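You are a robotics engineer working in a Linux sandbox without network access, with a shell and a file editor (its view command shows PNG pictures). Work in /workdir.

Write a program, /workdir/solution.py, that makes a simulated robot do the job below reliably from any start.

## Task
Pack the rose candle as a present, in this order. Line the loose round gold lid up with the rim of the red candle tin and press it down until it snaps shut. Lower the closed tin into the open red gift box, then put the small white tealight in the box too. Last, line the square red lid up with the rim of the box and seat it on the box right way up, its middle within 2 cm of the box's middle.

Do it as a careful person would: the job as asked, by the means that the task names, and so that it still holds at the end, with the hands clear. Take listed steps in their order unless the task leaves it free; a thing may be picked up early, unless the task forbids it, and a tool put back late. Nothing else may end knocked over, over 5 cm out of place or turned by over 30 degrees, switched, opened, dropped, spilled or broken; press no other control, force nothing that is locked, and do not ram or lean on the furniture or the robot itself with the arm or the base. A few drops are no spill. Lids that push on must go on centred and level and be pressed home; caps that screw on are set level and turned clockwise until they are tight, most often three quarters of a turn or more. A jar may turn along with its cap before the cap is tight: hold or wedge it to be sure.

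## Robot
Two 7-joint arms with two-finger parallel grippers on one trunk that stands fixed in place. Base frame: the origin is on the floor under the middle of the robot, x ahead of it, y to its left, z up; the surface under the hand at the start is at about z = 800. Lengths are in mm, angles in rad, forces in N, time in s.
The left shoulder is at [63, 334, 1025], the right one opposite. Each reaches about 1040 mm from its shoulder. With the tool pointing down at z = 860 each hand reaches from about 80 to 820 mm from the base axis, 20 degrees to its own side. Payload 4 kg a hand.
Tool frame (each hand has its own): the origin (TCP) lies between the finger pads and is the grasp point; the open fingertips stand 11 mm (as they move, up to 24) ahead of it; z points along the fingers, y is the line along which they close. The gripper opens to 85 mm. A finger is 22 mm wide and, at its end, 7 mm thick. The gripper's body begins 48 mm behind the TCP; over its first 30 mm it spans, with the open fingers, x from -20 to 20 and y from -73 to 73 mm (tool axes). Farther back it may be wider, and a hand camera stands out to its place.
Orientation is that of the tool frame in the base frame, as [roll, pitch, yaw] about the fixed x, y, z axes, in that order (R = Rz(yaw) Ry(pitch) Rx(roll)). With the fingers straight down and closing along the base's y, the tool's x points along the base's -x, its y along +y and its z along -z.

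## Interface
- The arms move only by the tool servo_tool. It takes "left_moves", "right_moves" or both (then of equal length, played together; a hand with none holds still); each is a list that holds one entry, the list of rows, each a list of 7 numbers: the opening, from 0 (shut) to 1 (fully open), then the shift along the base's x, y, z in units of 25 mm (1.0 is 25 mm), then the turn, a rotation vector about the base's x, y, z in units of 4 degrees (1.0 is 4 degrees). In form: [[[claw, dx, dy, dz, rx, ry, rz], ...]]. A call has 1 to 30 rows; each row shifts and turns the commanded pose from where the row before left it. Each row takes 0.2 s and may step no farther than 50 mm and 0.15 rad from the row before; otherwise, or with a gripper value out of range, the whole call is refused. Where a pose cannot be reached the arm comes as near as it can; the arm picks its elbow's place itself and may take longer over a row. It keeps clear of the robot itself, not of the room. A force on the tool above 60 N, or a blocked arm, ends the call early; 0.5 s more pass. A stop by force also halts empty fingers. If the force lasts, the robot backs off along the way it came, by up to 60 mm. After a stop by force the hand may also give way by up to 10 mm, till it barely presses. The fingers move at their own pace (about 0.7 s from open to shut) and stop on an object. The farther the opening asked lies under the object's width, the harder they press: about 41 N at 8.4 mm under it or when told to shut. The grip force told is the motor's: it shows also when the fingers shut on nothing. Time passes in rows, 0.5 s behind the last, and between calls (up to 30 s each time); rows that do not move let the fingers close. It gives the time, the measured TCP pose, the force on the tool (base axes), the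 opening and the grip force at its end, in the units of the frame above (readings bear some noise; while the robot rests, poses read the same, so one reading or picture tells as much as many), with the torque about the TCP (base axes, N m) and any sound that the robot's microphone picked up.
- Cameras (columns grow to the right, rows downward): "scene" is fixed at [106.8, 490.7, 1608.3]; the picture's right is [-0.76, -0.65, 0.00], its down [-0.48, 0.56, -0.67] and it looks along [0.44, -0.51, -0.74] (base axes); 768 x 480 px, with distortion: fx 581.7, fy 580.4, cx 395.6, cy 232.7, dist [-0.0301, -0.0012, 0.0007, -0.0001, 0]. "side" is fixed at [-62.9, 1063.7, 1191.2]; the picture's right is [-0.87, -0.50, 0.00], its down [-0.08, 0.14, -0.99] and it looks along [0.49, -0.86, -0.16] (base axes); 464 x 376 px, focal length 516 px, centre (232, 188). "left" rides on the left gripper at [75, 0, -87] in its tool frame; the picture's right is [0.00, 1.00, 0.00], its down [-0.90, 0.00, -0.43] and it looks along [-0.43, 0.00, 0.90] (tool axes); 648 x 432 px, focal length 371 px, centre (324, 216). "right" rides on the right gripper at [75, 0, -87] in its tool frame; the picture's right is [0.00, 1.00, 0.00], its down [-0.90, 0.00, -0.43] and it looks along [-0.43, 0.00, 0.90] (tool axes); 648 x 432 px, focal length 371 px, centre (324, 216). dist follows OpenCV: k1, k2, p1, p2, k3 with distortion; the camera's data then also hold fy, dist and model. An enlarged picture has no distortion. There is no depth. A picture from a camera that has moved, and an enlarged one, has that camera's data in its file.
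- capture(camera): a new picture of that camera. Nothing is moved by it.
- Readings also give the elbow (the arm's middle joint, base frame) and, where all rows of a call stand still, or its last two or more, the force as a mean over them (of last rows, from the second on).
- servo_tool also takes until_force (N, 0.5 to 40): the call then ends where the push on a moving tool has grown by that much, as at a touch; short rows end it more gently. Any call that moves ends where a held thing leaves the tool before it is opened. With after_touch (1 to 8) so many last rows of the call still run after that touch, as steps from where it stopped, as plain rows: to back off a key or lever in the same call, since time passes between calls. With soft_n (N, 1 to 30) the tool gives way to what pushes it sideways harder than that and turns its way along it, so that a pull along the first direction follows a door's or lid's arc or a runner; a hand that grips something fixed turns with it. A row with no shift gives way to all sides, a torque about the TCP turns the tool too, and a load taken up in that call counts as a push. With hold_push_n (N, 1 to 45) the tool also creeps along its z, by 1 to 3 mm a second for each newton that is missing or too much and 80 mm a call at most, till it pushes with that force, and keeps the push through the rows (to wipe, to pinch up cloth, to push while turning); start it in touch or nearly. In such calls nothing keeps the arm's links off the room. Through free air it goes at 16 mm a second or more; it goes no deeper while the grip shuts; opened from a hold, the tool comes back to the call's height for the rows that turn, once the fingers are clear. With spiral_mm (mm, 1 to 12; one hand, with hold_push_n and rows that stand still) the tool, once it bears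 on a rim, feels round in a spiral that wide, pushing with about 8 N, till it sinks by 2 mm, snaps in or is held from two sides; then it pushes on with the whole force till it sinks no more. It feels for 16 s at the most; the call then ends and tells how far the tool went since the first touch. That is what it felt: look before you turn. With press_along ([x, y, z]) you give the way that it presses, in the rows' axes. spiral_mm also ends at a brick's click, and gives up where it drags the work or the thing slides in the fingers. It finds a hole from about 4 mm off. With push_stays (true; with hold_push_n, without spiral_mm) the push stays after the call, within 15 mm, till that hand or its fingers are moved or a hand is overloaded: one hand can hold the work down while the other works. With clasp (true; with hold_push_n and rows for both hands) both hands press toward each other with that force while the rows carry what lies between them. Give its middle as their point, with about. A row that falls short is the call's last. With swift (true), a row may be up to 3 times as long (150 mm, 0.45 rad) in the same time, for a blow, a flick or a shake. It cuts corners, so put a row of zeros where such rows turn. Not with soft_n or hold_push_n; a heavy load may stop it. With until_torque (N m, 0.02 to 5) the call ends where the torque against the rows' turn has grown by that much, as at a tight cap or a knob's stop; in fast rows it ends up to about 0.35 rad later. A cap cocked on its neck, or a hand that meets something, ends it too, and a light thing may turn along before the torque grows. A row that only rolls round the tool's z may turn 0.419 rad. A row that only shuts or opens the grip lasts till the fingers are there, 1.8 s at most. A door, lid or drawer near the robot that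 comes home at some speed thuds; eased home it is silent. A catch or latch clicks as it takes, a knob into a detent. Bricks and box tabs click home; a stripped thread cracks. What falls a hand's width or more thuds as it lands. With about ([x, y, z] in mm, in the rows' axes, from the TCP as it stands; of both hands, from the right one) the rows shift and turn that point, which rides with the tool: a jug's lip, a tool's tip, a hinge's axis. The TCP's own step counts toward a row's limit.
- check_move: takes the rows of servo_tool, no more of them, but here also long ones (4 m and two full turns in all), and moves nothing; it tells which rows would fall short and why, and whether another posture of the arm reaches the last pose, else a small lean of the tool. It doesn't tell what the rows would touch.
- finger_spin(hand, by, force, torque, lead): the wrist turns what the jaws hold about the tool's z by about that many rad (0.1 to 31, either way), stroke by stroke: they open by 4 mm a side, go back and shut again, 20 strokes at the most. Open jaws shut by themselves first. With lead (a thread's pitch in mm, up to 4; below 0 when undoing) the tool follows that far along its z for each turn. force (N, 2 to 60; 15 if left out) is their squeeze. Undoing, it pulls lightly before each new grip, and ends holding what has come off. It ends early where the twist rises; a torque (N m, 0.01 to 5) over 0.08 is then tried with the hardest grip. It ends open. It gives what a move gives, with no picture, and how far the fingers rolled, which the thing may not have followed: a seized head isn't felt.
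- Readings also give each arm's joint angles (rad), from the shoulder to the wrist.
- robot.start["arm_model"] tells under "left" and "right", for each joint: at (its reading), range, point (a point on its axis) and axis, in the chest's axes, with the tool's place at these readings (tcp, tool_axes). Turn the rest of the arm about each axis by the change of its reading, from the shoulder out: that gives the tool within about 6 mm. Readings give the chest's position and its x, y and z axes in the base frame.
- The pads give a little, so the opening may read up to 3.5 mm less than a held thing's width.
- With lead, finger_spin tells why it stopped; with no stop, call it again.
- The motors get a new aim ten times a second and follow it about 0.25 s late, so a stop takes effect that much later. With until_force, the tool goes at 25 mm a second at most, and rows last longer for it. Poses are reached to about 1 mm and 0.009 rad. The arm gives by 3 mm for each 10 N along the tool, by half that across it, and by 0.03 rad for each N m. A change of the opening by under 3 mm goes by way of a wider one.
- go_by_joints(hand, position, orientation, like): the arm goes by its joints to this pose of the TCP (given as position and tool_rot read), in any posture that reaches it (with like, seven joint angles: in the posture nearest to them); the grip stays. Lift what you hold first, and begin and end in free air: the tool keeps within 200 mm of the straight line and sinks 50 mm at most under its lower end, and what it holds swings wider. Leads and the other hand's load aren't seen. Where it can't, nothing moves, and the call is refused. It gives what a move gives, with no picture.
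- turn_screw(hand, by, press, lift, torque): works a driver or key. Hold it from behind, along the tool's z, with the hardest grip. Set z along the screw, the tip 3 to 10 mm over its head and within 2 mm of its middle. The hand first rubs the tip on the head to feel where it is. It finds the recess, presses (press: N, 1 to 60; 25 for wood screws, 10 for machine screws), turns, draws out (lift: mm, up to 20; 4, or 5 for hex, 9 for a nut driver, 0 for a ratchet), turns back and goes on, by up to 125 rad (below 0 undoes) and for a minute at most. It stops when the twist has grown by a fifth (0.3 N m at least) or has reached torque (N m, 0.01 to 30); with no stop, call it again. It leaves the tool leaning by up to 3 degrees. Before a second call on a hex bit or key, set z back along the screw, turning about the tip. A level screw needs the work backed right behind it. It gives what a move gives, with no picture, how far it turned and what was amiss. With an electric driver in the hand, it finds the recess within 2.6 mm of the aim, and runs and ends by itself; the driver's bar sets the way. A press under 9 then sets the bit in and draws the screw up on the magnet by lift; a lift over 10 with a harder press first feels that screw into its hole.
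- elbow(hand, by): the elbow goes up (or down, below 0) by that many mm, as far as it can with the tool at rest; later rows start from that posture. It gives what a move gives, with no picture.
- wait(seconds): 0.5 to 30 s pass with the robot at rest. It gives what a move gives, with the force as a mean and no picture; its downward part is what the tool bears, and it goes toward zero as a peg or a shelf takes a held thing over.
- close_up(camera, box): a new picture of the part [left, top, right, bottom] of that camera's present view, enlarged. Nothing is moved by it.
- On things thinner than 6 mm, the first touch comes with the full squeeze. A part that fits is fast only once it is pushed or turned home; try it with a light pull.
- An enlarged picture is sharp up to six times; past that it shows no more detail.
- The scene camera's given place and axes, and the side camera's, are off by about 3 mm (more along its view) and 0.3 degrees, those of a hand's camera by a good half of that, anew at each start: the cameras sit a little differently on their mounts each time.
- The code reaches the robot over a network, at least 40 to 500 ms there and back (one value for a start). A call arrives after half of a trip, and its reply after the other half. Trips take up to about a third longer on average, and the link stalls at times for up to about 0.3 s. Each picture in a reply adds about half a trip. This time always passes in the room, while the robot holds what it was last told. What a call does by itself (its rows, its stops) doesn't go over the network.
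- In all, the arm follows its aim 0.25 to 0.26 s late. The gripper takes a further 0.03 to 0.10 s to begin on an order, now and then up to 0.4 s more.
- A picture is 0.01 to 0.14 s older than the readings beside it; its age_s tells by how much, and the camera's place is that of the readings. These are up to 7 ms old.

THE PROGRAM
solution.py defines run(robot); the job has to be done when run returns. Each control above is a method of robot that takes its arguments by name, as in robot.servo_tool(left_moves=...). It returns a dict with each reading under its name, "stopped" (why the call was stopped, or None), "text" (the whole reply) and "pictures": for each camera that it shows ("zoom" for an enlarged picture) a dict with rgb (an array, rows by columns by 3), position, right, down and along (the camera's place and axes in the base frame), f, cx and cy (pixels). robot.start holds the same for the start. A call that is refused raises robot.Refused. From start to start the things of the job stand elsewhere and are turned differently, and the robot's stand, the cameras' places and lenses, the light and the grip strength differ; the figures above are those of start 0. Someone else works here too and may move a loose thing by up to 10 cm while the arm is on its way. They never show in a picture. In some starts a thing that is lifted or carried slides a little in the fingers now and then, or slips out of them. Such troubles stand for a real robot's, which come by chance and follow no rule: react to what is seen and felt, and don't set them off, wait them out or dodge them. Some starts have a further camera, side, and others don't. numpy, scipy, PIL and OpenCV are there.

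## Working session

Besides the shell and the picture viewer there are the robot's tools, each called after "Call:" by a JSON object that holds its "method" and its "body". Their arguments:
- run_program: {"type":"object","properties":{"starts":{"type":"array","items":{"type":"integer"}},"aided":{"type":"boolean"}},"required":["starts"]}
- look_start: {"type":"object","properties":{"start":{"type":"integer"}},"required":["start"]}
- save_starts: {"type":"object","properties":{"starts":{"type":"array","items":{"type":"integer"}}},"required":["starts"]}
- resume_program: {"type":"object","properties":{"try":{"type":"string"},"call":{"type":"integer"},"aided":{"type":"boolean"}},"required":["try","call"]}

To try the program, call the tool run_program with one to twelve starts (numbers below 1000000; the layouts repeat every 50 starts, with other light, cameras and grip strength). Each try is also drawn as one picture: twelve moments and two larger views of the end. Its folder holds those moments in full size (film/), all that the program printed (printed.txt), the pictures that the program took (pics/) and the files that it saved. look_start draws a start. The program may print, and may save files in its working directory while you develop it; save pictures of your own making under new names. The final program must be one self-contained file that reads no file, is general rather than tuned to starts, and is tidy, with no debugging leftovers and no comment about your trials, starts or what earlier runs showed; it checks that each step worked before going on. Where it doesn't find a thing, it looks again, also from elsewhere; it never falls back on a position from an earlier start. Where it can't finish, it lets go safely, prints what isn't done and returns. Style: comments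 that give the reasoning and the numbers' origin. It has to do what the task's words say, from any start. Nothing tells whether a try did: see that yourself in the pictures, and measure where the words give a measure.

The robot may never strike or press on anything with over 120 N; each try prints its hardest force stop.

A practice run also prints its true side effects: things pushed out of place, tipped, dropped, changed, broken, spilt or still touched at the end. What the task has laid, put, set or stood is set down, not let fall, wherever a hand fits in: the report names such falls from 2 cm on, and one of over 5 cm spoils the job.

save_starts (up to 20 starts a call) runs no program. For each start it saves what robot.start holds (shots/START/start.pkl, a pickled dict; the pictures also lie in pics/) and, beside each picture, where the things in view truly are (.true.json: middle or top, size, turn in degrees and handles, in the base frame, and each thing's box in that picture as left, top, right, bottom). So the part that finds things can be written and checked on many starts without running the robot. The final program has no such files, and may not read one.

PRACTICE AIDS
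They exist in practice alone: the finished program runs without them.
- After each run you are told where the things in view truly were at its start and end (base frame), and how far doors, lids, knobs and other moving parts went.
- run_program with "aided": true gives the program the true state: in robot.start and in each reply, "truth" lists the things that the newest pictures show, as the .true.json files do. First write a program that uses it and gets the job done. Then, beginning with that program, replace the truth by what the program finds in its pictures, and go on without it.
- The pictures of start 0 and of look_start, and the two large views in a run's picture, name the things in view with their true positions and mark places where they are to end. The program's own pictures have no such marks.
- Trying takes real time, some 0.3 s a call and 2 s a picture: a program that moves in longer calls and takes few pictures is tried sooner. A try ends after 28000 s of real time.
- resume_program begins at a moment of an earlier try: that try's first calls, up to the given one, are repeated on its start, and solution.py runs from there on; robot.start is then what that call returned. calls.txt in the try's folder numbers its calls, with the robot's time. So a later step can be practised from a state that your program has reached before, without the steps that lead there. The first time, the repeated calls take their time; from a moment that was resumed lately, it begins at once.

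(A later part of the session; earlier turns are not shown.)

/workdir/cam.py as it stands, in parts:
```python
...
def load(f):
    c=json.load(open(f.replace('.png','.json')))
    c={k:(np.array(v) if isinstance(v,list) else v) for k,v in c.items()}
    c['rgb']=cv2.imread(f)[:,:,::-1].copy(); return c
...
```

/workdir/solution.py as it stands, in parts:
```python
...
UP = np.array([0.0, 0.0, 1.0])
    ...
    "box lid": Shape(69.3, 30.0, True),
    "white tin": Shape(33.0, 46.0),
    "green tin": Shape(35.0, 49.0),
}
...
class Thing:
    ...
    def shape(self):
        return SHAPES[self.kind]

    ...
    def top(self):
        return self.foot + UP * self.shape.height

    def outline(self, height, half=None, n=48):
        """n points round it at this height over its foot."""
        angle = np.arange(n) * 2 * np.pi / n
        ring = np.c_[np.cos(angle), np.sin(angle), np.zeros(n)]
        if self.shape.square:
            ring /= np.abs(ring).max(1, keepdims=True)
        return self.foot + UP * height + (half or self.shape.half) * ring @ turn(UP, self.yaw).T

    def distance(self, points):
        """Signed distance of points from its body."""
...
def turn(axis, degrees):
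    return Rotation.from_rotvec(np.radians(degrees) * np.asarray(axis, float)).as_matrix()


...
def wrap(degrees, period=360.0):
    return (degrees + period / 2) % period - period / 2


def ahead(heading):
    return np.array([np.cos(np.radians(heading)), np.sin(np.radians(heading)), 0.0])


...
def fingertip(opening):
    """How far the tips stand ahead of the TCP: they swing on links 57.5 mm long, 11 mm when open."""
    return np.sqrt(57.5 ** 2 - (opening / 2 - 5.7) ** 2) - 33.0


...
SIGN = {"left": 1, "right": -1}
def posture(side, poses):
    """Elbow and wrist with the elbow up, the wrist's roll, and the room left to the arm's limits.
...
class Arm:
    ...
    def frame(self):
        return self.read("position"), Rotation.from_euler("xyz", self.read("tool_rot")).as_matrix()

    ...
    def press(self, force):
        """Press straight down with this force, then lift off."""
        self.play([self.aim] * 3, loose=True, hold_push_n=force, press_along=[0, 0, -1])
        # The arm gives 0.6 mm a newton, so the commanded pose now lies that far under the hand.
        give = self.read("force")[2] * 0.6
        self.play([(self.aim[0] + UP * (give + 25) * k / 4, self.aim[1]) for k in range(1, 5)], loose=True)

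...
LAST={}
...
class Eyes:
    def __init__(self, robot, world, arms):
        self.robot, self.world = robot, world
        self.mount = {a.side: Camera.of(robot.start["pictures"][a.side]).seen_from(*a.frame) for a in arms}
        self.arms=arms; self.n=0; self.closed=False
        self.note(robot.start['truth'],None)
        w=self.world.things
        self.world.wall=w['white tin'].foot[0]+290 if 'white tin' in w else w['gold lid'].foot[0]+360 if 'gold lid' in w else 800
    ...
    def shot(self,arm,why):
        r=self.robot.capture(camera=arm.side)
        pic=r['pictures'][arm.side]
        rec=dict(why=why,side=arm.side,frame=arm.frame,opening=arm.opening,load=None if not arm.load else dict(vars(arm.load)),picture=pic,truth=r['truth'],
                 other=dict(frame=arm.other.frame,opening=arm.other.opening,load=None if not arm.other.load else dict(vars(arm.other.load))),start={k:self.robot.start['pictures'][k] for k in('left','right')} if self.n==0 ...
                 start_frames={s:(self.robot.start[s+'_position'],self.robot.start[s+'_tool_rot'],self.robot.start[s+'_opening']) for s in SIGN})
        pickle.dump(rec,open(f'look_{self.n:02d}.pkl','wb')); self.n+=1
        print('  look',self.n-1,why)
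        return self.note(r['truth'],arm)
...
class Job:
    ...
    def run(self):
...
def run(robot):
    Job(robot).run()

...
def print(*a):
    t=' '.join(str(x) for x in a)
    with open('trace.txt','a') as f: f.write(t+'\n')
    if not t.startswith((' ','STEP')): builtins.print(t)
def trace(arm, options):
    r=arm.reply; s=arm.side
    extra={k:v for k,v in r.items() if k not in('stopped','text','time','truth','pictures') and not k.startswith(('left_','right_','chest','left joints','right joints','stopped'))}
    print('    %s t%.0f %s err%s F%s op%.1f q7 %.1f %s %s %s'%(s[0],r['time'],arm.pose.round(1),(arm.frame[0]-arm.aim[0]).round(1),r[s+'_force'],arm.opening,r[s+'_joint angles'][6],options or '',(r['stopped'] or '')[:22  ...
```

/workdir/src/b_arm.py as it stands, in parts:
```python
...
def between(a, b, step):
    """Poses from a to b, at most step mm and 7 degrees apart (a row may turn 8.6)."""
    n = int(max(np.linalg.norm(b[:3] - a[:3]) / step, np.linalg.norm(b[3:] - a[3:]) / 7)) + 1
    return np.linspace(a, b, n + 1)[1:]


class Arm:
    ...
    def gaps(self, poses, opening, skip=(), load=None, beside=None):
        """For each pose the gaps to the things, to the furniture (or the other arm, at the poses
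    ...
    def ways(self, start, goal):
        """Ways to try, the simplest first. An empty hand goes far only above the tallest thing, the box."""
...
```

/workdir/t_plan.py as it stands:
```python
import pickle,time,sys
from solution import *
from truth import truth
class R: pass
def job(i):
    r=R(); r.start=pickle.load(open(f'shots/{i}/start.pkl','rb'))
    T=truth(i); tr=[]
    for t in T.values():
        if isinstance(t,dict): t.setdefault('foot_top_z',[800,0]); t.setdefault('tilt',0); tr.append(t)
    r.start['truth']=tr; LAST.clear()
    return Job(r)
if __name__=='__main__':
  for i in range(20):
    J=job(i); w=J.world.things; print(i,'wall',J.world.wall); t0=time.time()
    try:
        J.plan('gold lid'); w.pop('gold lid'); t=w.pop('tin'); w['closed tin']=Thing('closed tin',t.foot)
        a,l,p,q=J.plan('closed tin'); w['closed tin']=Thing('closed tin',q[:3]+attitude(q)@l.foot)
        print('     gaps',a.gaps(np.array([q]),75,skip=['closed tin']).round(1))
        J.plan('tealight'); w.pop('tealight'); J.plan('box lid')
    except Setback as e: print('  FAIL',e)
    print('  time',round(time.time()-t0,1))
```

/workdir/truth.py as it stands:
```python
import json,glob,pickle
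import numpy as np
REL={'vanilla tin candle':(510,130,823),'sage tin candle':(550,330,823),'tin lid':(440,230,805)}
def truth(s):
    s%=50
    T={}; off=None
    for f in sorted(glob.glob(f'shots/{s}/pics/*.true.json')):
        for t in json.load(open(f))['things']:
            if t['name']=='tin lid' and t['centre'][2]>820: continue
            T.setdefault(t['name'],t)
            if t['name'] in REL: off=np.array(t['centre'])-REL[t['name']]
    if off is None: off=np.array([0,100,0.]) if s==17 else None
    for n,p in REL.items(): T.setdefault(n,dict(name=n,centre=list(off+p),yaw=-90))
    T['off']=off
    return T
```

Call:
{"method": "run_program", "body": {"starts": [0,4,9], "aided": true}}

```text
start 0: the program ran to its end; ended at 80 s after 53 calls; force stops 0; side effects: tin candle/cap is still touched; picture: runs/010_start0/film.png
truly, at the start (base frame, mm): rose tin candle middle [622.0, 230.0, 823.0], turned 35.0 degrees; gift box middle [649.0, 79.0, 848.0], turned -79.0 degrees; tealight middle [417.0, 158.0, 808.0], turned -175.0 degrees; box lid middle [502.0, -234.0, 826.0], turned -173.0 degrees; glass storage jar middle [678.0, 130.0, 1442.0], turned -90.0 degrees; jar candle middle [678.0, 310.0, 1405.0], turned -90.0 degrees; vanilla tin candle middle [510.0, 230.0, 823.0], turned -90.0 degrees; tin lid middle [440.0, 330.0, 805.0], turned -90.0 degrees
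truly, at the end (base frame, mm): rose tin candle middle [623.0, 223.0, 848.0], turned 35.0 degrees; gift box middle [649.0, 79.0, 848.0], turned -79.0 degrees; tealight middle [417.0, 158.0, 808.0], turned -175.0 degrees; box lid middle [502.0, -234.0, 826.0], turned -173.0 degrees; tin lid middle [623.0, 223.0, 868.0], turned -59.0 degrees; vanilla tin candle middle [510.0, 230.0, 823.0], turned -90.0 degrees; tin lid middle [550.0, 430.0, 844.0], turned -90.0 degrees; sage tin candle middle [550.0, 430.0, 823.0], turned -90.0 degrees; top sideboard drawer middle [522.0, 400.0, 630.0], slid to 0.0 (shut 0.0, open 308.0); taper candle middle [529.0, 590.0, 809.0], turned 5.0 degrees; taper candle middle [469.0, 590.0, 809.0], turned 5.0 degrees
truly, parts that move: top sideboard drawer slides from 0 (shut) to 308 (open) mm: 0 at the start, 0 to 0 on the way, 0 at the end; middle sideboard drawer slides from 0 (shut) to 308 (open) mm: 0 at the start, 0 to 0 on the way, 0 at the end
SETBACK no clear way was found for the left hand

start 4: the program crashed; ended at 191 s after 100 calls; force stops 0; side effects: none; picture: runs/010_start4/film.png
truly, at the start (base frame, mm): rose tin candle middle [661.0, 105.0, 823.0], turned -144.0 degrees; gift box middle [468.0, -43.0, 848.0], turned -137.0 degrees; tealight middle [608.0, 202.0, 808.0], turned 12.0 degrees; box lid middle [540.0, -233.0, 826.0], turned -1.0 degrees; jar candle middle [678.0, 260.0, 1405.0], turned -90.0 degrees; glass storage jar middle [678.0, 80.0, 1442.0], turned -90.0 degrees; vanilla tin candle middle [510.0, 180.0, 823.0], turned -90.0 degrees; tin lid middle [440.0, 280.0, 805.0], turned -90.0 degrees
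truly, at the end (base frame, mm): rose tin candle middle [482.0, -43.0, 827.0], turned -155.0 degrees; gift box middle [474.0, -44.0, 848.0], turned -137.0 degrees; tealight middle [482.0, -44.0, 862.0], turned -10.0 degrees; box lid middle [474.0, -43.0, 897.0], turned 43.0 degrees; tin lid middle [482.0, -43.0, 848.0], turned -133.0 degrees; vanilla tin candle middle [510.0, 180.0, 823.0], turned -90.0 degrees; taper candle middle [469.0, 540.0, 809.0], turned 5.0 degrees; taper candle middle [529.0, 540.0, 809.0], turned 5.0 degrees; tin lid middle [550.0, 380.0, 844.0], turned -90.0 degrees; sage tin candle middle [550.0, 380.0, 823.0], turned -90.0 degrees
truly, parts that move: top sideboard drawer slides from 0 (shut) to 308 (open) mm: 0 at the start, 0 to 0 on the way, 0 at the end; middle sideboard drawer slides from 0 (shut) to 308 (open) mm: 0 at the start, 0 to 0 on the way, 0 at the end; right sideboard door turns from 0 (shut) to 108 (open) degrees: 0 at the start, 0 to 0 on the way, 0 at the end
Traceback (most recent call last):
  File "solution.py", line 877, in run
    Job(robot).run()
    ~~~~~~~~~~~~~~^^
  File "solution.py", line 872, in run
    self.park(arm)
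    ~~~~~~~~~^^^^^
  File "solution.py", line 600, in park
    arm.travel(self.nearest(arm, poses, arm.risk(poses, arm.opening), "rest"))
    ~~~~~~~~~~^^^^^^^^^^^^^^^^^^^^^^^^^^^^^^^^^^^^^^^^^^^^^^^^^^^^^^^^^^^^^^^^
  File "solution.py", line 339, in travel
    if self.play([(pose[:3], attitude(pose)) for pose in poses]):
       ~~~~~~~~~^^^^^^^^^^^^^^^^^^^^^^^^^^^^^^^^^^^^^^^^^^^^^^^^
  File "solution.py", line 302, in play
    raise Setback(f"the {self.side} hand fell short of its aim")
<run_path>.Setback: the left hand fell short of its aim

start 9: the program ran to its end; ended at 60 s after 33 calls; force stops 0; side effects: tin candle/cap is still touched; picture: runs/010_start9/film.png
truly, at the start (base frame, mm): rose tin candle middle [758.0, 312.0, 823.0], turned 0.0 degrees; gift box middle [644.0, 48.0, 848.0], turned -5.0 degrees; tealight middle [502.0, -58.0, 808.0], turned 180.0 degrees; box lid middle [659.0, -170.0, 826.0], turned -101.0 degrees; tin lid middle [540.0, 280.0, 805.0], turned -90.0 degrees; vanilla tin candle middle [610.0, 180.0, 823.0], turned -90.0 degrees
truly, at the end (base frame, mm): rose tin candle middle [762.0, 316.0, 823.0], turned -1.0 degrees; gift box middle [644.0, 48.0, 848.0], turned -5.0 degrees; tealight middle [502.0, -58.0, 808.0], turned 180.0 degrees; box lid middle [659.0, -170.0, 826.0], turned -101.0 degrees; tin lid middle [762.0, 316.0, 846.0], turned -130.0 degrees; tin lid middle [650.0, 380.0, 844.0], turned -90.0 degrees; sage tin candle middle [650.0, 380.0, 823.0], turned -90.0 degrees; vanilla tin candle middle [610.0, 180.0, 823.0], turned -90.0 degrees; top sideboard drawer middle [622.0, 350.0, 630.0], slid to 0.0 (shut 0.0, open 308.0); taper candle middle [629.0, 540.0, 809.0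], turned 5.0 degrees; taper candle middle [569.0, 540.0, 809.0], turned 5.0 degrees
truly, parts that move: top sideboard drawer slides from 0 (shut) to 308 (open) mm: 0 at the start, 0 to 0 on the way, 0 at the end; middle sideboard drawer slides from 0 (shut) to 308 (open) mm: 0 at the start, 0 to 0 on the way, 0 at the end
SETBACK the gold lid went 3 mm over the rim instead of 6
```

```bash
cd /workdir && wc -l solution.py src/*.py; sed -n '/STEP put_tin/,$p' runs/010_start4/trace.txt | cut -c1-170; echo; sed -n '/look 5/,$p' runs/010_start9/trace.txt | cut -c1-150; echo;  tail -8 runs/010_start0/trace.txt | cut -c1-150
```

```text
  890 solution.py
  207 src/a_geometry.py
  214 src/b_arm.py
   63 src/c_view.py
   59 src/d_truth.py
    0 src/dev_tail.py
  338 src/e_job.py
 1771 total
STEP put_tin_in_box
  plan closed tin left 0.6 [664. 108. 851.  10.  10.] [475. -43. 854.  -2.  10.]
    l t70 [665.9 109.  896.3  49.8  17. ] err[0.4 0.  0.5] F[-0.4, 0.2, -0.7] op85.1 q7 1.7   
    l t72 [657.1 105.1 908.    9.9  10. ] err[ 2.4 -1.1 -0.1] F[-1.2, -0.2, 0.7] op85.1 q7 2.4   
  look 7 find closed tin
    l t74 [657.1 105.1 907.8  10.   10. ] err[ 2.4 -1.1 -0.3] F[0.4, 0.4, -0.4] op85.1 q7 2.4   
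    l t75 [666.6 107.7 881.4  10.   10. ] err[ 2.9 -0.1  0.3] F[0.4, 1.0, -0.5] op85.1 q7 2.4   
    l t76 [663.1 107.5 881.2  10.   10. ] err[ 2.4 -0.3  0.3] F[-0.5, -0.2, 0.0] op85.1 q7 2.4   
    l t79 [662.1 107.9 850.2   9.9  10. ] err[-1.6  0.1 -0.9] F[-0.2, 0.2, -0.3] op85.1 q7 2.4 {'until_force': 4.0}  
    l t80 [663.9 107.  850.8   9.9  10. ] err[-1.3 -0.6 -1.3] F[0.4, 0.4, -0.1] op85.1 q7 2.4   
    l t82 [663.8 107.3 851.   10.3  10. ] err[ 0.1 -0.5 -0.1] F[-0.5, 0.8, 0.4] op70.3 q7 2.4   
    l t83 [662.7 107.6 876.6  10.3  10. ] err[-1.  -0.2  0.5] F[-0.3, -0.4, -1.9] op70.3 q7 2.4   
    l t90 [458.  -42.6 956.1  -1.7  10. ] err[0.4 0.  0. ] F[-0.5, -0.2, -1.4] op70.3 q7 2.2   
  look 8 find box
   in hand: foot change [ 0.4 -0.5  0. ] tilt 0 twist -26.7
    l t91 [476.3 -42.8 964.1  -1.7  10. ] err[0.9 0.  0. ] F[-0.3, -0.4, -1.8] op70.3 q7 2.2   
    l t92 [476.  -42.6 964.9  -2.2  10. ] err[1.6 0.2 0.8] F[0.0, -0.4, -0.8] op70.3 q7 2.2   
    l t99 [474.9 -43.  855.   -2.2  10. ] err[-0.5 -0.2  6.9] F[-0.9, 0.1, -0.5] op70.3 q7 2.1 {'until_force': 3.0} stopped in row 30 (lef 
  set down: met True short 0.9
    l t101 [474.9 -43.  855.   -2.2  10. ] err[0. 0. 0.] F[-0.2, -0.2, -0.8] op76.2 q7 2.1   
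    l t103 [474.5 -42.4 930.4  -2.2  10. ] err[-0.4  0.6  0.4] F[0.7, -0.8, 1.2] op76.2 q7 2.2   
STEP put_tealight_in_box
  plan tealight left 0.11 [608. 202. 825.  20.   0.] [476. -43. 878.  -2.   0.]
    l t105 [474.3 -42.5 930.   -2.2  10. ] err[-0.6  0.5  0. ] F[0.8, -0.3, 0.2] op85.3 q7 2.2   
    l t109 [608.1 203.8 877.5  20.   -0.1] err[0.1 1.8 0.5] F[-0.2, -0.3, -0.2] op85.3 q7 2.5   
  look 9 find tealight
   CHANGED tin [459.0, -43.0, 928.0] -155.0 -> [476.0, -43.0, 827.0] -156.0 tilt 0
   CHANGED gold lid [459.0, -43.0, 949.0] -133.0 -> [476.0, -43.0, 848.0] -134.0 tilt 0
    l t112 [608.  203.8 877.4  20.    0. ] err[0.  1.8 0.4] F[-0.4, 0.4, -0.1] op55.7 q7 2.5   
    l t113 [608.2 203.6 855.   20.   -0.1] err[0.2 1.6 1.1] F[0.6, -0.5, 0.1] op55.7 q7 2.5   
    l t114 [607.9 201.3 854.   19.9  -0. ] err[0.1 0.9 1.1] F[0.6, -0.1, -0.3] op55.7 q7 2.5   
    l t116 [607.2 200.4 824.8  19.9  -0.1] err[-0.8 -1.6 -0.6] F[-0.2, 0.3, 0.1] op55.7 q7 2.5 {'until_force': 4.0}  
    l t117 [608.2 202.2 826.3  20.    0. ] err[-0.6 -1.4  0.2] F[0.3, -0.5, 0.2] op55.7 q7 2.5   
    l t119 [608.2 202.2 826.3  20.    0. ] err[0.2 0.2 0.9] F[0.0, 0.1, -0.6] op37.6 q7 2.5   
    l t120 [608.3 202.  850.   20.    0. ] err[ 0.3  0.  -0.4] F[-0.9, -0.4, 0.2] op37.6 q7 2.5   
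    l t125 [469.1 -43.4 955.1  -1.7   0.1] err[ 1.1 -0.4 -1.9] F[-1.3, -0.8, -0.5] op37.6 q7 2.3   
  look 10 find box
   in hand: foot change [-0.1  0.5 -0.8] tilt 0 twist 8.3
    l t126 [476.9 -42.9 937.7  -1.7   0.1] err[ 0.8  0.6 -1.8] F[-0.2, -0.6, -0.1] op37.6 q7 2.3   
    l t128 [475.8 -43.4 939.9  -2.2   0. ] err[ 0.4  0.8 -1.4] F[0.0, -1.0, 0.9] op37.6 q7 2.3   
    l t132 [476.5 -44.  879.2  -2.2   0. ] err[ 0.4 -0.5  6.7] F[0.4, 0.1, 1.2] op37.6 q7 2.3 {'until_force': 3.0} stopped in row 17 (lef 
  set down: met True short 0.7
    l t134 [476.5 -44.  879.2  -2.2   0. ] err[0. 0. 0.] F[0.1, -0.2, -0.4] op49.2 q7 2.3   
    l t135 [477.4 -43.4 949.9  -2.2  -0. ] err[0.9 0.6 0.7] F[0.4, -0.5, -0.9] op49.2 q7 2.3   
STEP put_lid_on_box
  plan box lid right 0.12 [ 540. -233.  857. -173.    0.] [ 468.  -43.  927. -129.    0.]
    l t140 [ 288.7  516.3 1117.8   74.9   -0.1] err[-1.3 -3.7 -2.2] F[0.2, -0.8, -0.2] op49.2 q7 2.5   
    r t142 [ 291.4 -520.3 1119.7  -75.2    0.1] err[ 1.4 -0.3 -0.3] F[-0.3, 0.2, 0.0] op85.2 q7 2.5   
    r t147 [ 565.8 -274.7  889.3 -173.1    0.3] err[ 0.5  0.5 -0.7] F[0.1, -0.1, 0.5] op85.2 q7 0.0   
  look 11 find box lid
   CHANGED tealight [469.0, -43.0, 938.0] -10.0 -> [476.0, -44.0, 862.0] -11.0 tilt 0
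    l t153 [ 238.6  -44.8 1082.     0.3   45.1] err[-2.7 -1.8 -2.7] F[-0.4, 0.4, -0.6] op49.2 q7 0.9   
    r t155 [ 566.  -274.7  889.4 -173.1    0.3] err[ 0.7  0.5 -0.6] F[0.1, -0.1, 0.5] op39.9 q7 0.0   
    r t156 [ 541.7 -232.1  890.1 -173.2    0.2] err[ 1.7  0.9 -0.3] F[-1.0, -0.4, 0.1] op39.9 q7 -0.1   
    r t158 [ 540.  -232.8  889.8 -173.1   -0.3] err[ 1.7  1.1 -0.9] F[-0.8, -0.2, 0.3] op39.9 q7 -0.1   
    r t160 [ 540.2 -234.4  856.6 -173.1   -0.3] err[ 0.2 -1.4 -0.3] F[-0.6, -1.1, 0.9] op39.9 q7 -0.1 {'until_force': 4.0}  
    r t161 [ 540.5 -232.9  857.3 -173.1    0.2] err[ 0.7 -1.3  0.1] F[-0.3, -0.2, -0.4] op39.9 q7 -0.1   
    r t163 [ 540.7 -232.9  857.5 -173.2    0.2] err[0.7 0.1 0.6] F[-0.1, 0.4, 0.3] op17.9 q7 -0.1   
    r t165 [ 539.8 -232.2  882.4 -173.1    0.2] err[-0.2  0.8  0.5] F[-0.4, 0.1, 0.2] op17.9 q7 -0.1   
    r t170 [ 468.6  -42.4  977.7 -128.9    0. ] err[0.6 0.6 1.8] F[-0.8, 1.4, -0.2] op17.9 q7 0.2   
  look 12 find box
   in hand: foot change [-0.4 -0.1 -0.8] tilt 0 twist 7.1
    r t171 [ 469.8  -41.4  973.  -129.8   -0.1] err[1.2 1.  1.3] F[-0.8, 0.3, -1.1] op17.9 q7 0.2   
    r t173 [ 455.3  -42.1  969.2 -130.1   -3.6] err[ 0.1 -0.1  1.5] F[-0.2, 0.1, -0.8] op17.9 q7 0.1   
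    r t174 [ 455.4  -42.1  966.6 -130.1   -3.5] err[ 0.3 -0.3  0.4] F[-0.4, -0.2, -0.3] op17.9 q7 0.1   
    r t176 [ 455.5  -41.5  953.3 -130.1   -3.6] err[0.3 0.5 2.8] F[0.2, 0.0, 0.9] op17.9 q7 0.1 {'until_force': 1.5} stopped in row 5 (righ 
  hook: met True low side under rim 10.3 of 10.2
    r t178 [ 464.9  -42.2  954.4 -130.1   -3.5] err[-0.5 -0.4  0.2] F[-0.3, 0.1, -1.0] op17.9 q7 0.1   
    r t180 [ 473.1  -42.4  944.4 -129.6   -0.1] err[-1.3 -0.3  0.2] F[-0.3, -0.2, 0.0] op17.9 q7 0.2 {'until_force': 6.0}  
    r t181 [ 473.   -42.5  944.7 -129.6   -0.1] err[-1.4 -0.4  0.5] F[-0.9, -0.5, -0.6] op17.9 q7 0.2   
    r t183 [ 474.2  -42.9  927.7 -129.6   -0.2] err[-0.2 -0.8  6. ] F[-0.1, 0.5, 0.8] op17.9 q7 0.2 {'until_force': 4.0} stopped in row 6 (righ 
  hook: sunk 26.0 moved [  6.   -0.5 -26. ]
    r t185 [ 473.9  -43.   928.1 -129.6    0.2] err[-0.3 -0.1  0.4] F[0.9, -0.5, 0.3] op39.7 q7 0.2   
    r t186 [ 474.2  -42.8  968.  -129.6    0.2] err[0.  0.1 0.3] F[-0.4, -0.4, -0.6] op39.7 q7 0.2   
  look 13 find box lid
   CHANGED tin [476.0, -43.0, 827.0] -156.0 -> [482.0, -43.0, 827.0] -155.0 tilt 0
   CHANGED box [468.0, -43.0, 848.0] -137.0 -> [474.0, -44.0, 848.0] -137.0 tilt 0
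   CHANGED tealight [476.0, -44.0, 862.0] -11.0 -> [482.0, -44.0, 862.0] -10.0 tilt 0
   CHANGED box lid [468.0, -43.0, 947.0] 44.0 -> [474.0, -43.0, 897.0] 43.0 tilt 0
   CHANGED gold lid [476.0, -43.0, 848.0] -134.0 -> [482.0, -43.0, 848.0] -133.0 tilt 0
    l t191 [ 286.5  516.9 1114.8   75.6    0.1] err[-3.5 -3.1 -5.2] F[0.0, 0.0, 0.9] op49.2 q7 2.5   

  look 5 find tin
   in hand: foot change [-0.5  0.5 -0.8] tilt 1 twist -9.2
    l t46 [755.7 306.9 886.   39.8  17. ] err[ 0.9 -1.7  0.1] F[0.5, 0.8, 0.2] op70.5 q7 2.1   
    l t48 [748.6 302.9 877.1  39.9  26.1] err[1.  0.3 0.7] F[-0.2, 0.2, 0.1] op68.8 q7 1.9   
    l t49 [747.4 302.5 875.8  40.   26. ] err[0.7 0.2 0.2] F[0.4, -0.5, -0.2] op68.8 q7 1.9   
    l t51 [747.7 302.3 867.5  40.   26. ] err[ 0.1 -0.3  3.6] F[-0.1, -0.5, 0.3] op68.8 q7 1.9 {'until_force': 1.5} stopped in row 4 (left 
  hook: met True low side under rim 4.9 of 5.5
    l t53 [753.2 308.2 869.4  40.   26. ] err[-1.1  0.5  1.1] F[-0.9, -1.2, 0.3] op68.8 q7 1.9   
    l t55 [758.1 312.1 865.1  40.   16.8] err[-1.   0.3  1.3] F[0.0, -0.7, 0.3] op68.8 q7 2.1 {'until_force': 6.0}  
    l t56 [757.9 312.1 865.1  40.   16.8] err[-1.2  0.3  1.3] F[0.4, -0.1, 0.5] op68.8 q7 2.1   
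    l t58 [758.2 312.1 865.1  40.   16.8] err[-0.9  0.3 10. ] F[-0.8, -0.4, 0.4] op68.8 q7 2.1 {'until_force': 4.0} stopped in row 3 (left 
  hook: sunk 2.8 moved [ 3.3  3.5 -2.8]
SETBACK the gold lid went 3 mm over the rim instead of 6
  look 6 after setback
   CHANGED tin [758.0, 312.0, 823.0] 0.0 -> [762.0, 316.0, 823.0] -1.0 tilt 0
  look 7 after setback

    l t72 [621.8 226.3 882.1 120.1 -16.9] err[-0.   0.6  0.9] F[-0.6, 0.0, -0.4] op85.2 q7 1.6   
    l t74 [621.9 225.2 851.  120.1 -16.8] err[ 0.2 -1.  -1. ] F[0.5, 0.8, 0.5] op85.2 q7 1.6 {'until_force': 4.0}  
    l t75 [622.1 226.4 852.3 120.1 -16.9] err[ 0.6 -0.9 -0.6] F[0.2, 0.1, 0.0] op85.2 q7 1.6   
    l t77 [622.  226.4 852.3 120.1 -16.9] err[0.3 0.2 0.3] F[0.5, -0.4, 1.0] op70.1 q7 1.6   
    l t78 [621.8 225.6 876.9 120.1 -16.8] err[ 0.1 -0.6 -0.1] F[-0.7, -0.7, -1.2] op70.1 q7 1.6   
SETBACK no clear way was found for the left hand
  look 8 after setback
  look 9 after setback
```

View /workdir/runs/010_start4/film.png

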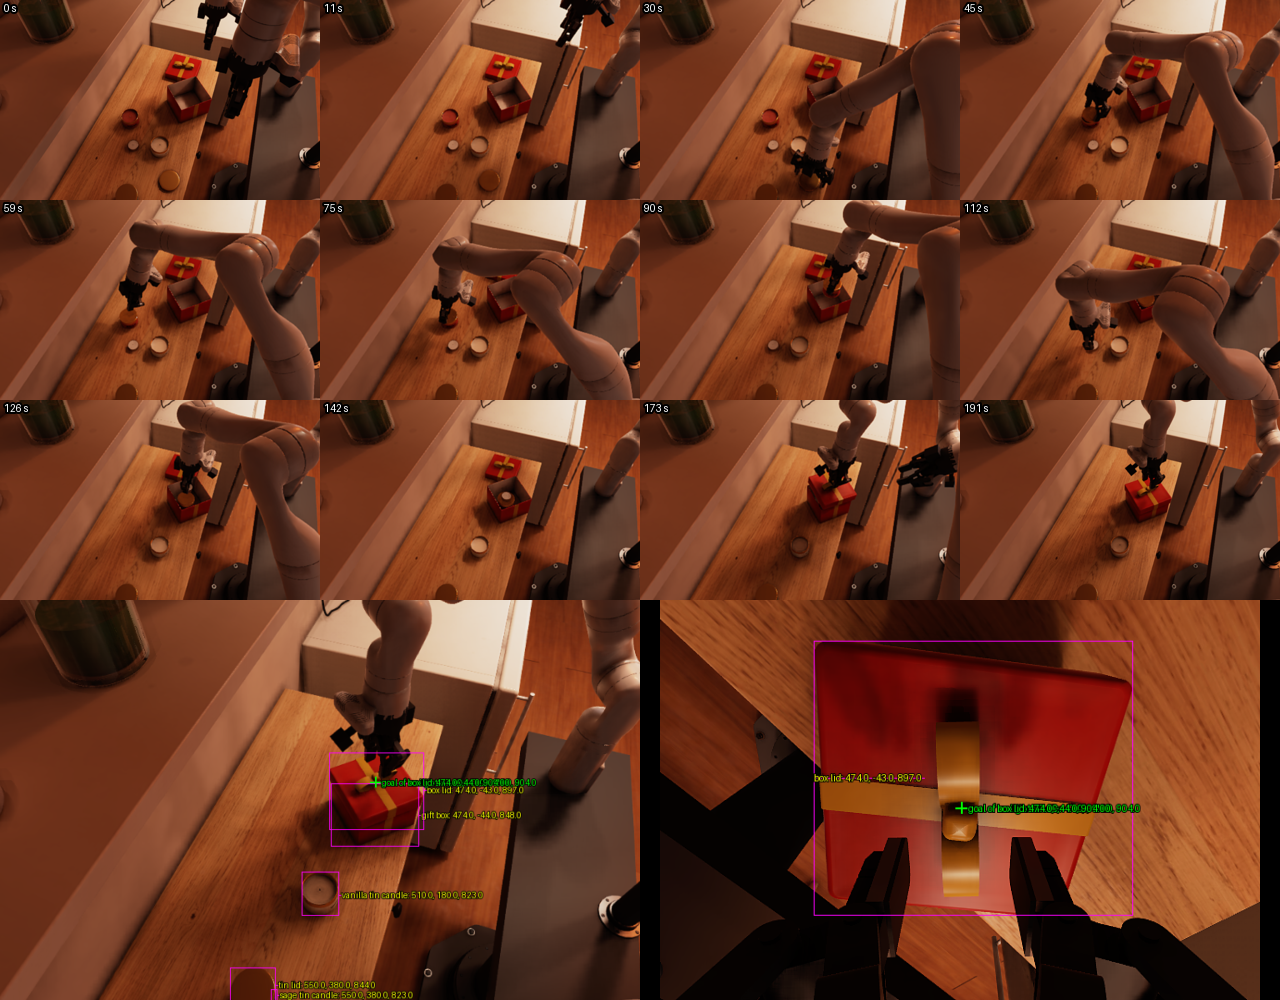

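```bash
cd /workdir && cat > fake.py <<'EOF'
"""Kinematic stand-in for the robot: exercises planning and logic only."""
import pickle,sys,time,os,traceback
import numpy as np
import solution as S
from solution import *
from truth import truth
NM={'tin':'rose tin candle','box':'gift box','tealight':'tealight','box lid':'box lid','white tin':'vanilla tin candle','green tin':'sage tin candle','gold lid':'tin lid'}
CZ={'tin':23,'box':48,'tealight':8.4,'box lid':26,'white tin':23,'green tin':23,'gold lid':5.3}
def layout(i):
    T=truth(i%20); off=T['off']; th={}
    for k,n in NM.items():
        if n in T: th[k]=Thing(k,np.array([*T[n]['centre'][:2],800.]),T[n]['yaw'])
    if i>=20:
        rng=np.random.default_rng(i); wall=800+off[0]
        for k in('box','box lid','tin','tealight'): th.pop(k)
        for k,(x0,x1,y0,y1) in {'box':(85,300,-140,0),'box lid':(100,260,-345,-215),'tin':(38,365,50,450),'tealight':(25,290,-160,230)}.items():
            while True:
                t=Thing(k,np.array([380+off[0]+rng.uniform(x0,x1),off[1]+rng.uniform(y0,y1),800]),rng.uniform(-180,180))
                if k=='tin' and t.foot[1]>340+off[1] and t.foot[0]<590+off[0]: continue
                if all(o.distance(t.outline(5)).min()>16 and np.linalg.norm(o.foot-t.foot)>o.shape.half+t.shape.half for o in th.values()) and t.foot[0]<790: break
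            th[k]=t
    return th,800+off[0]
class Fake:
    class Refused(Exception): pass
    def __init__(s,i):
        s.start=pickle.load(open(f'shots/{i%20}/start.pkl','rb')); s.th,s.wall=layout(i); s.t=0; s.calls=0
        s.st={}; s.closed=False; s.low=[100,100,100]
        for d in SIGN:
            a=Arm(s,d,None); s.st[d]=dict(p=a.frame[0],R=a.frame[1],h=a.pose[3],op=85.,held=None,q7=s.start[d+'_joint angles'][6])
        s.start['truth']=s.truth()
    def truth(s):
        return [dict(name=NM[k],centre=list((t.foot+UP*CZ[k]).round(1)),yaw=round(t.yaw,1),tilt=0,foot_top_z=[round(t.foot[2],1),0]) for k,t in s.th.items()]
    def reply(s,**k):
        r=dict(stopped=None,time=s.t,text='')
        for d,a in s.st.items():
            r.update({d+'_position':list(a['p']),d+'_tool_rot':list(Rotation.from_matrix(a['R']).as_euler('xyz')),d+'_opening':a['op'],d+'_force':[0,0,a.get('F',0)-(1.5 if a['held'] and s.closed and a['held'][0]=='gold lid' else 0)],d+'_joint angles':[0]*6+[a['q7']]})
        r.update(k); return r
    def wait(s,seconds): return s.reply()
    def capture(s,camera):
        pic=dict(s.start['pictures'][camera]); pic['rgb']=pic['rgb'][:1,:1]
        return dict(pictures={camera:pic},truth=s.truth())
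    def near(s,k,p,d): return np.hypot(*(s.th[k].foot-p)[:2])<d
    def support(s,k,foot,tilted):
        if k=='gold lid' and s.closed: return 38+(803 if s.near('box',foot,45) else 800)
        if k=='gold lid' and s.near('tin',foot,15): return 846 if tilted else 839.5
        if k=='tealight' and s.near('tin',foot,30): return s.th['tin'].foot[2]+49
        if k=='box lid' and s.near('box',foot,20): return 897 if tilted else 870.5
        return 800
    def servo_tool(s,left_moves=None,right_moves=None,**o):
        d='left' if left_moves else 'right'; rows=(left_moves or right_moves)[0]; a=s.st[d]; s.calls+=1; a['F']=0
        assert 1<=len(rows)<=30
        if 'hold_push_n' in o:
            if not s.closed and s.near('tin',a['p'],25) and s.near('tin',s.th['gold lid'].foot,5):
                s.closed=True; s.th['gold lid']=replace(s.th['gold lid'],foot=s.th['tin'].foot+UP*38); return s.reply(heard='snap')
            return s.reply()
        for row in rows:
            assert np.linalg.norm(row[1:4])*25<=50 and np.radians(np.linalg.norm(row[4:])*4)<=.15 and 0<=row[0]<=1,row
            s.t+=.2; a['p']=a['p']+np.array(row[1:4])*25; a['R']=Rotation.from_rotvec(np.array(row[4:])*4,degrees=True).as_matrix()@a['R']
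            R=a['R']; a['h']+=wrap(np.degrees(np.arctan2(-R[0,1],R[1,1]))-a['h'])
            pose=np.array([[*a['p'],a['h'],np.degrees(np.arctan2(R[:,2]@ahead(a['h']),-R[2,2]))]])
            _,_,roll,room=posture(d,pose); a['q7']=np.radians(180-roll[0])
            want=row[0]*85
            if a['held'] and want>a['op']+1: a['held']=None
            if not a['held']:
                for k,w,z in (('gold lid',70,5),('tealight',38,9),('box lid',18,40)):
                    t=s.th[k]
                    if want<w<=a['op'] and np.linalg.norm(t.foot+UP*z-a['p']-R[:,2]*(fingertip(w)-7))<12:
                        a['held']=(k,(t.foot-a['p'])@R,R.T@turn(UP,t.yaw)); a['op']=w
                if not a['held']: a['op']=want
            if a['held']:
                k,f,A=a['held']; W=R@A; foot=a['p']+R@f; z=s.support(k,foot,W[2,2]<.9995); hit=foot[2]<z and 'until_force' in o and row[3]<0 and not np.any(np.abs(row[4:])>1e-3)
                if hit: a['p']=a['p']+UP*(z-foot[2]); foot[2]=z
                s.th[k]=Thing(k,foot,np.degrees(np.arctan2(W[1,0],W[0,0])))
                if k=='gold lid' and s.closed: s.th['tin']=Thing('tin',foot-UP*38)
                if k=='gold lid' and not s.closed and foot[2]<843 and s.near('tin',foot,15): s.th['tin']=Thing('tin',np.array([*foot[:2],800]))
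                if k=='box lid' and foot[2]<890 and s.near('box',foot,15): s.th['box']=replace(s.th['box'],foot=np.array([*foot[:2],800]))
                if hit: return s.reply(stopped='touch as was asked')
            elif 'until_force' in o and a['op']<1 and s.near('gold lid',a['p'],30):
                low=a['p'][2]+24.2*R[2,2]-11*abs(R[2,0]); z=s.th['gold lid'].top[2]
                if low<z: a['p']=a['p']+UP*(z-low); return s.reply(stopped='touch as was asked')
        return s.reply()
def one(i):
    S.LAST.clear(); log=[]; S.print=lambda *a:log.append(' '.join(map(str,a))); S.pickle=type('P',(),{'dump':staticmethod(lambda *a:0)}); S.open=lambda *a:None
    f=Fake(i); t0=time.time()
    try: S.run(f)
    except Exception: log.append(traceback.format_exc())
    open(f'/tmp/fake_{i}.txt','w').write('\n'.join(log))
    return i,round(time.time()-t0),round(f.t),[l for l in log if not l.startswith((' ','STEP'))]
if __name__=='__main__':
    from multiprocessing import Pool
    with Pool(2) as p:
        for r in p.imap(one,eval(sys.argv[1])):
            if r[3]!=['DONE'] or len(sys.argv)>2: print(*r,flush=True)
EOF
export OMP_NUM_THREADS=1 OPENBLAS_NUM_THREADS=1; time python3 fake.py "range(20)" v
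```

```text
Traceback (most recent call last):
  File "/workdir/fake.py", line 93, in <module>
    if r[3]!=['DONE'] or len(sys.argv)>2: print(*r,flush=True)
                                          ~~~~~^^^^^^^^^^^^^^^
TypeError: print() got an unexpected keyword argument 'flush'

real	0m9.758s
user	0m16.817s
sys	0m1.397s
```

```bash
cd /workdir && sed -i 's/^from truth import truth/from truth import truth\nfrom builtins import print/' fake.py t_plan.py && export OMP_NUM_THREADS=1 OPENBLAS_NUM_THREADS=1; time python3 fake.py "range(20)" v
```

```text
0 9 110 ['DONE']
1 5 39 ['SETBACK no clear way was found for the left hand']
2 9 115 ['DONE']
3 9 111 ['DONE']
4 9 106 ['DONE']
5 7 108 ['DONE']
6 5 38 ['SETBACK no clear way was found for the left hand']
7 7 118 ['DONE']
8 4 44 ['SETBACK no clear way was found for the left hand']
9 8 108 ['DONE']
10 4 49 ['SETBACK no clear way was found for the left hand']
11 6 86 ['SETBACK the right hand has no room to look at the box']
12 7 123 ['DONE']
13 5 39 ['SETBACK no clear way was found for the left hand']
14 7 101 ['DONE']
15 7 103 ['DONE']
16 6 110 ['DONE']
17 7 120 ['DONE']
18 6 117 ['DONE']
19 7 124 ['DONE']
real	1m9.722s
user	2m10.294s
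sys	0m2.222s
```

```bash
cd /workdir && for i in 1 6 8 10 13 11; do echo == $i; grep -B4 SETBACK /tmp/fake_$i.txt | cut -c1-110; grep plan /tmp/fake_$i.txt | tail -1; done
cat > t_route.py <<'EOF'
import fake,sys
from fake import *
orig=S.Arm.route
def route(self,start,goal):
    try: return orig(self,start,goal)
    except Setback:
        st=dict(opening=self.opening,load=self.load,beside=self.other.pose[None])
        print('start',start.round(),'goal',goal.round(),self.gaps(np.array([start,goal]),**st).round())
        for c in list(self.ways(start,goal))[:8]:
            P=np.vstack([between(a,b,15) for a,b in zip([start,*c],c)]); G=self.gaps(P,**st); print(G.min(0).round(),[P[i].round() for i in G.argmin(0)])
        raise
S.Arm.route=route
for i in eval(sys.argv[1]): print(one(i))
EOF
python3 t_route.py "[1,6,10]"
```

```text
== 1
    l t36 [777.4 296.9 882.   20.   17. ] err[0. 0. 0.] F[0, 0, 0] op85.0 q7 2.6   
    l t37 [777.4 296.9 852.   20.   17. ] err[0. 0. 0.] F[0, 0, 0] op85.0 q7 2.6 {'until_force': 4.0}  
    l t38 [777.4 296.9 852.   20.   17. ] err[0. 0. 0.] F[0, 0, -1.5] op70.0 q7 2.6   
    l t39 [777.4 296.9 877.   20.   17. ] err[0. 0. 0.] F[0, 0, -1.5] op70.0 q7 2.6   
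SETBACK no clear way was found for the left hand
  plan closed tin left 1.0 [777. 297. 852.  20.  17.] [533. -31. 855.  49.  17.]
== 6
    l t35 [415.8 186.2 882.   40.  -17. ] err[0. 0. 0.] F[0, 0, 0] op85.0 q7 2.4   
    l t37 [415.8 186.2 852.   40.  -17. ] err[0. 0. 0.] F[0, 0, 0] op85.0 q7 2.4 {'until_force': 4.0}  
    l t38 [415.8 186.2 852.   40.  -17. ] err[0. 0. 0.] F[0, 0, -1.5] op70.0 q7 2.4   
    l t38 [415.8 186.2 877.   40.  -17. ] err[0. 0. 0.] F[0, 0, -1.5] op70.0 q7 2.4   
SETBACK no clear way was found for the left hand
  plan closed tin left 1.11 [416. 186. 852.  40. -17.] [668.   7. 855. 155. -17.]
== 8
    l t41 [721.2 229.1 882.  160.  -17. ] err[0. 0. 0.] F[0, 0, 0] op85.0 q7 0.3   
    l t42 [721.2 229.1 852.  160.  -17. ] err[0. 0. 0.] F[0, 0, 0] op85.0 q7 0.3 {'until_force': 4.0}  
    l t43 [721.2 229.1 852.  160.  -17. ] err[0. 0. 0.] F[0, 0, -1.5] op70.0 q7 0.3   
    l t44 [721.2 229.1 877.  160.  -17. ] err[0. 0. 0.] F[0, 0, -1.5] op70.0 q7 0.3   
SETBACK no clear way was found for the left hand
  plan closed tin left 0.9 [721. 229. 852. 160. -17.] [652. -12. 855. 160. -17.]
== 10
    l t46 [709.6 343.5 882.   30.   17. ] err[0. 0. 0.] F[0, 0, 0] op85.0 q7 2.4   
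    l t47 [709.6 343.5 852.   30.   17. ] err[0. 0. 0.] F[0, 0, 0] op85.0 q7 2.4 {'until_force': 4.0}  
    l t48 [709.6 343.5 852.   30.   17. ] err[0. 0. 0.] F[0, 0, -1.5] op70.0 q7 2.4   
    l t49 [709.6 343.5 877.   30.   17. ] err[0. 0. 0.] F[0, 0, -1.5] op70.0 q7 2.4   
SETBACK no clear way was found for the left hand
  plan closed tin left 0.93 [710. 344. 852.  30.  17.] [588. -45. 855.  38.  17.]
== 13
    l t36 [785.8 162.4 882.  170.  -17. ] err[0. 0. 0.] F[0, 0, 0] op85.0 q7 -0.1   
    l t37 [785.8 162.4 852.  170.  -17. ] err[0. 0. 0.] F[0, 0, 0] op85.0 q7 -0.1 {'until_force': 4.0}  
    l t38 [785.8 162.4 852.  170.  -17. ] err[0. 0. 0.] F[0, 0, -1.5] op70.0 q7 -0.1   
    l t39 [785.8 162.4 877.  170.  -17. ] err[0. 0. 0.] F[0, 0, -1.5] op70.0 q7 -0.1   
SETBACK no clear way was found for the left hand
  plan closed tin left 0.85 [786. 162. 852. 170. -17.] [643.  -9. 855. 155. -17.]
== 11
    l t80 [675.5  69.2 949.   17.   10. ] err[0. 0. 0.] F[0, 0, 0] op85.0 q7 2.4   
    l t86 [ 546.6 -178.5  930.5  173.   -24. ] err[0. 0. 0.] F[0, 0, 0] op85.0 q7 -1.0   
  look 11 find box lid
   CHANGED tealight [np.float64(639.1), np.float64(58.1), np.float64(934.0)] 152.0 -> [np.float64(678.4), np.f
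SETBACK the right hand has no room to look at the box
  plan box lid left 0.56 [ 583. -183.  859.  173.  -24.] [657.  69. 930. 160. -24.]
start [777. 297. 877.  20.  17.] goal [526. -39. 960.  49.  17.] [[ 78.  35.  46.]
 [ 27. 109.  70.]]
[ 0. 44. 51.] [array([561.,   8., 949.,  45.,  17.]), array([769., 285., 880.,  21.,  17.]), array([769., 285., 880.,  21.,  17.])]
[ 1. 35. 44.] [array([595.,  54., 944.,  41.,  17.]), array([777., 297., 902.,  20.,  17.]), array([777., 297., 902.,  20.,  17.])]
[ 2. 17. 43.] [array([595.,  54., 951.,  41.,  17.]), array([777., 297., 927.,  20.,  17.]), array([777., 297., 927.,  20.,  17.])]
[10. -4. 42.] [array([598.,  57., 959.,  41.,  17.]), array([777., 297., 957.,  20.,  17.]), array([777., 297., 957.,  20.,  17.])]
[ 27. -26.  39.] [array([526., -39., 960.,  49.,  17.]), array([777., 297., 987.,  20.,  17.]), array([777., 297., 987.,  20.,  17.])]
[ 27. -54.  23.] [array([526., -39., 960.,  49.,  17.]), array([ 777.,  297., 1027.,   20.,   17.]), array([ 777.,  297., 1027.,   20.,   17.])]
[-24.  50.  27.] [array([619., 297., 877.,  20.,  17.]), array([763., 297., 877.,  20.,  17.]), array([590., 297., 877.,  20.,  17.])]
[-24.  50.  27.] [array([619., 297., 877.,  20.,  17.]), array([763., 297., 877.,  20.,  17.]), array([590., 297., 877.,  20.,  17.])]
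(1, 4, 39, ['SETBACK no clear way was found for the left hand'])
start [416. 186. 877.  40. -17.] goal [642.  19. 954. 155. -17.] [[ 28. 124.  69.]
 [ 18.  30.  70.]]
[-6. 30. 57.] [array([461., 153., 892.,  63., -17.]), array([642.,  19., 954., 155., -17.]), array([574.,  69., 931., 120., -17.])]
[-1. 30. 59.] [array([574.,  69., 939., 120., -17.]), array([642.,  19., 954., 155., -17.]), array([586.,  61., 941., 126., -17.])]
[-1. 30. 61.] [array([559.,  81., 944., 113., -17.]), array([642.,  19., 954., 155., -17.]), array([594.,  55., 949., 131., -17.])]
[ 8. 27. 63.] [array([559.,  81., 957., 113., -17.]), array([642.,  19., 957., 155., -17.]), array([594.,  55., 957., 131., -17.])]
[18. -3. 70.] [array([642.,  19., 954., 155., -17.]), array([642.,  19., 987., 155., -17.]), array([642.,  19., 954., 155., -17.])]
[ 18. -43.  63.] [array([642.,  19., 954., 155., -17.]), array([ 642.,   19., 1027.,  155.,  -17.]), array([ 416.,  186., 1027.,   40.,  -17.])]
[ 5. 30. 43.] [array([555.,  19., 954., 155., -17.]), array([642.,  19., 954., 155., -17.]), array([511.,  59., 936., 128., -17.])]
[ 5. 30. 43.] [array([555.,  19., 954., 155., -17.]), array([642.,  19., 954., 155., -17.]), array([511.,  59., 936., 128., -17.])]
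(6, 6, 38, ['SETBACK no clear way was found for the left hand'])
start [710. 344. 877.  30.  17.] goal [565. -63. 954.  38.  17.] [[74. 53. 55.]
 [18. 52. 62.]]
[-1. 51. 56.] [array([580., -22., 947.,  37.,  17.]), array([580., -22., 947.,  37.,  17.]), array([705., 330., 880.,  30.,  17.])]
[-1. 42. 59.] [array([600.,  35., 942.,  36.,  17.]), array([710., 344., 902.,  30.,  17.]), array([710., 344., 889.,  30.,  17.])]
[-1. 25. 59.] [array([600.,  35., 948.,  36.,  17.]), array([710., 344., 927.,  30.,  17.]), array([710., 344., 889.,  30.,  17.])]
[ 8.  4. 59.] [array([600.,  35., 957.,  36.,  17.]), array([710., 344., 957.,  30.,  17.]), array([710., 344., 890.,  30.,  17.])]
[ 18. -18.  50.] [array([565., -63., 954.,  38.,  17.]), array([710., 344., 987.,  30.,  17.]), array([565., -63., 987.,  38.,  17.])]
[ 18. -46.  34.] [array([565., -63., 954.,  38.,  17.]), array([ 710.,  344., 1027.,   30.,   17.]), array([ 565.,  -63., 1027.,   38.,   17.])]
[-24.  52.  21.] [array([582., 344., 877.,  30.,  17.]), array([565., -63., 954.,  38.,  17.]), array([540., 344., 877.,  30.,  17.])]
[-24.  52.  21.] [array([582., 344., 877.,  30.,  17.]), array([565., -63., 954.,  38.,  17.]), array([540., 344., 877.,  30.,  17.])]
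(10, 4, 49, ['SETBACK no clear way was found for the left hand'])
```

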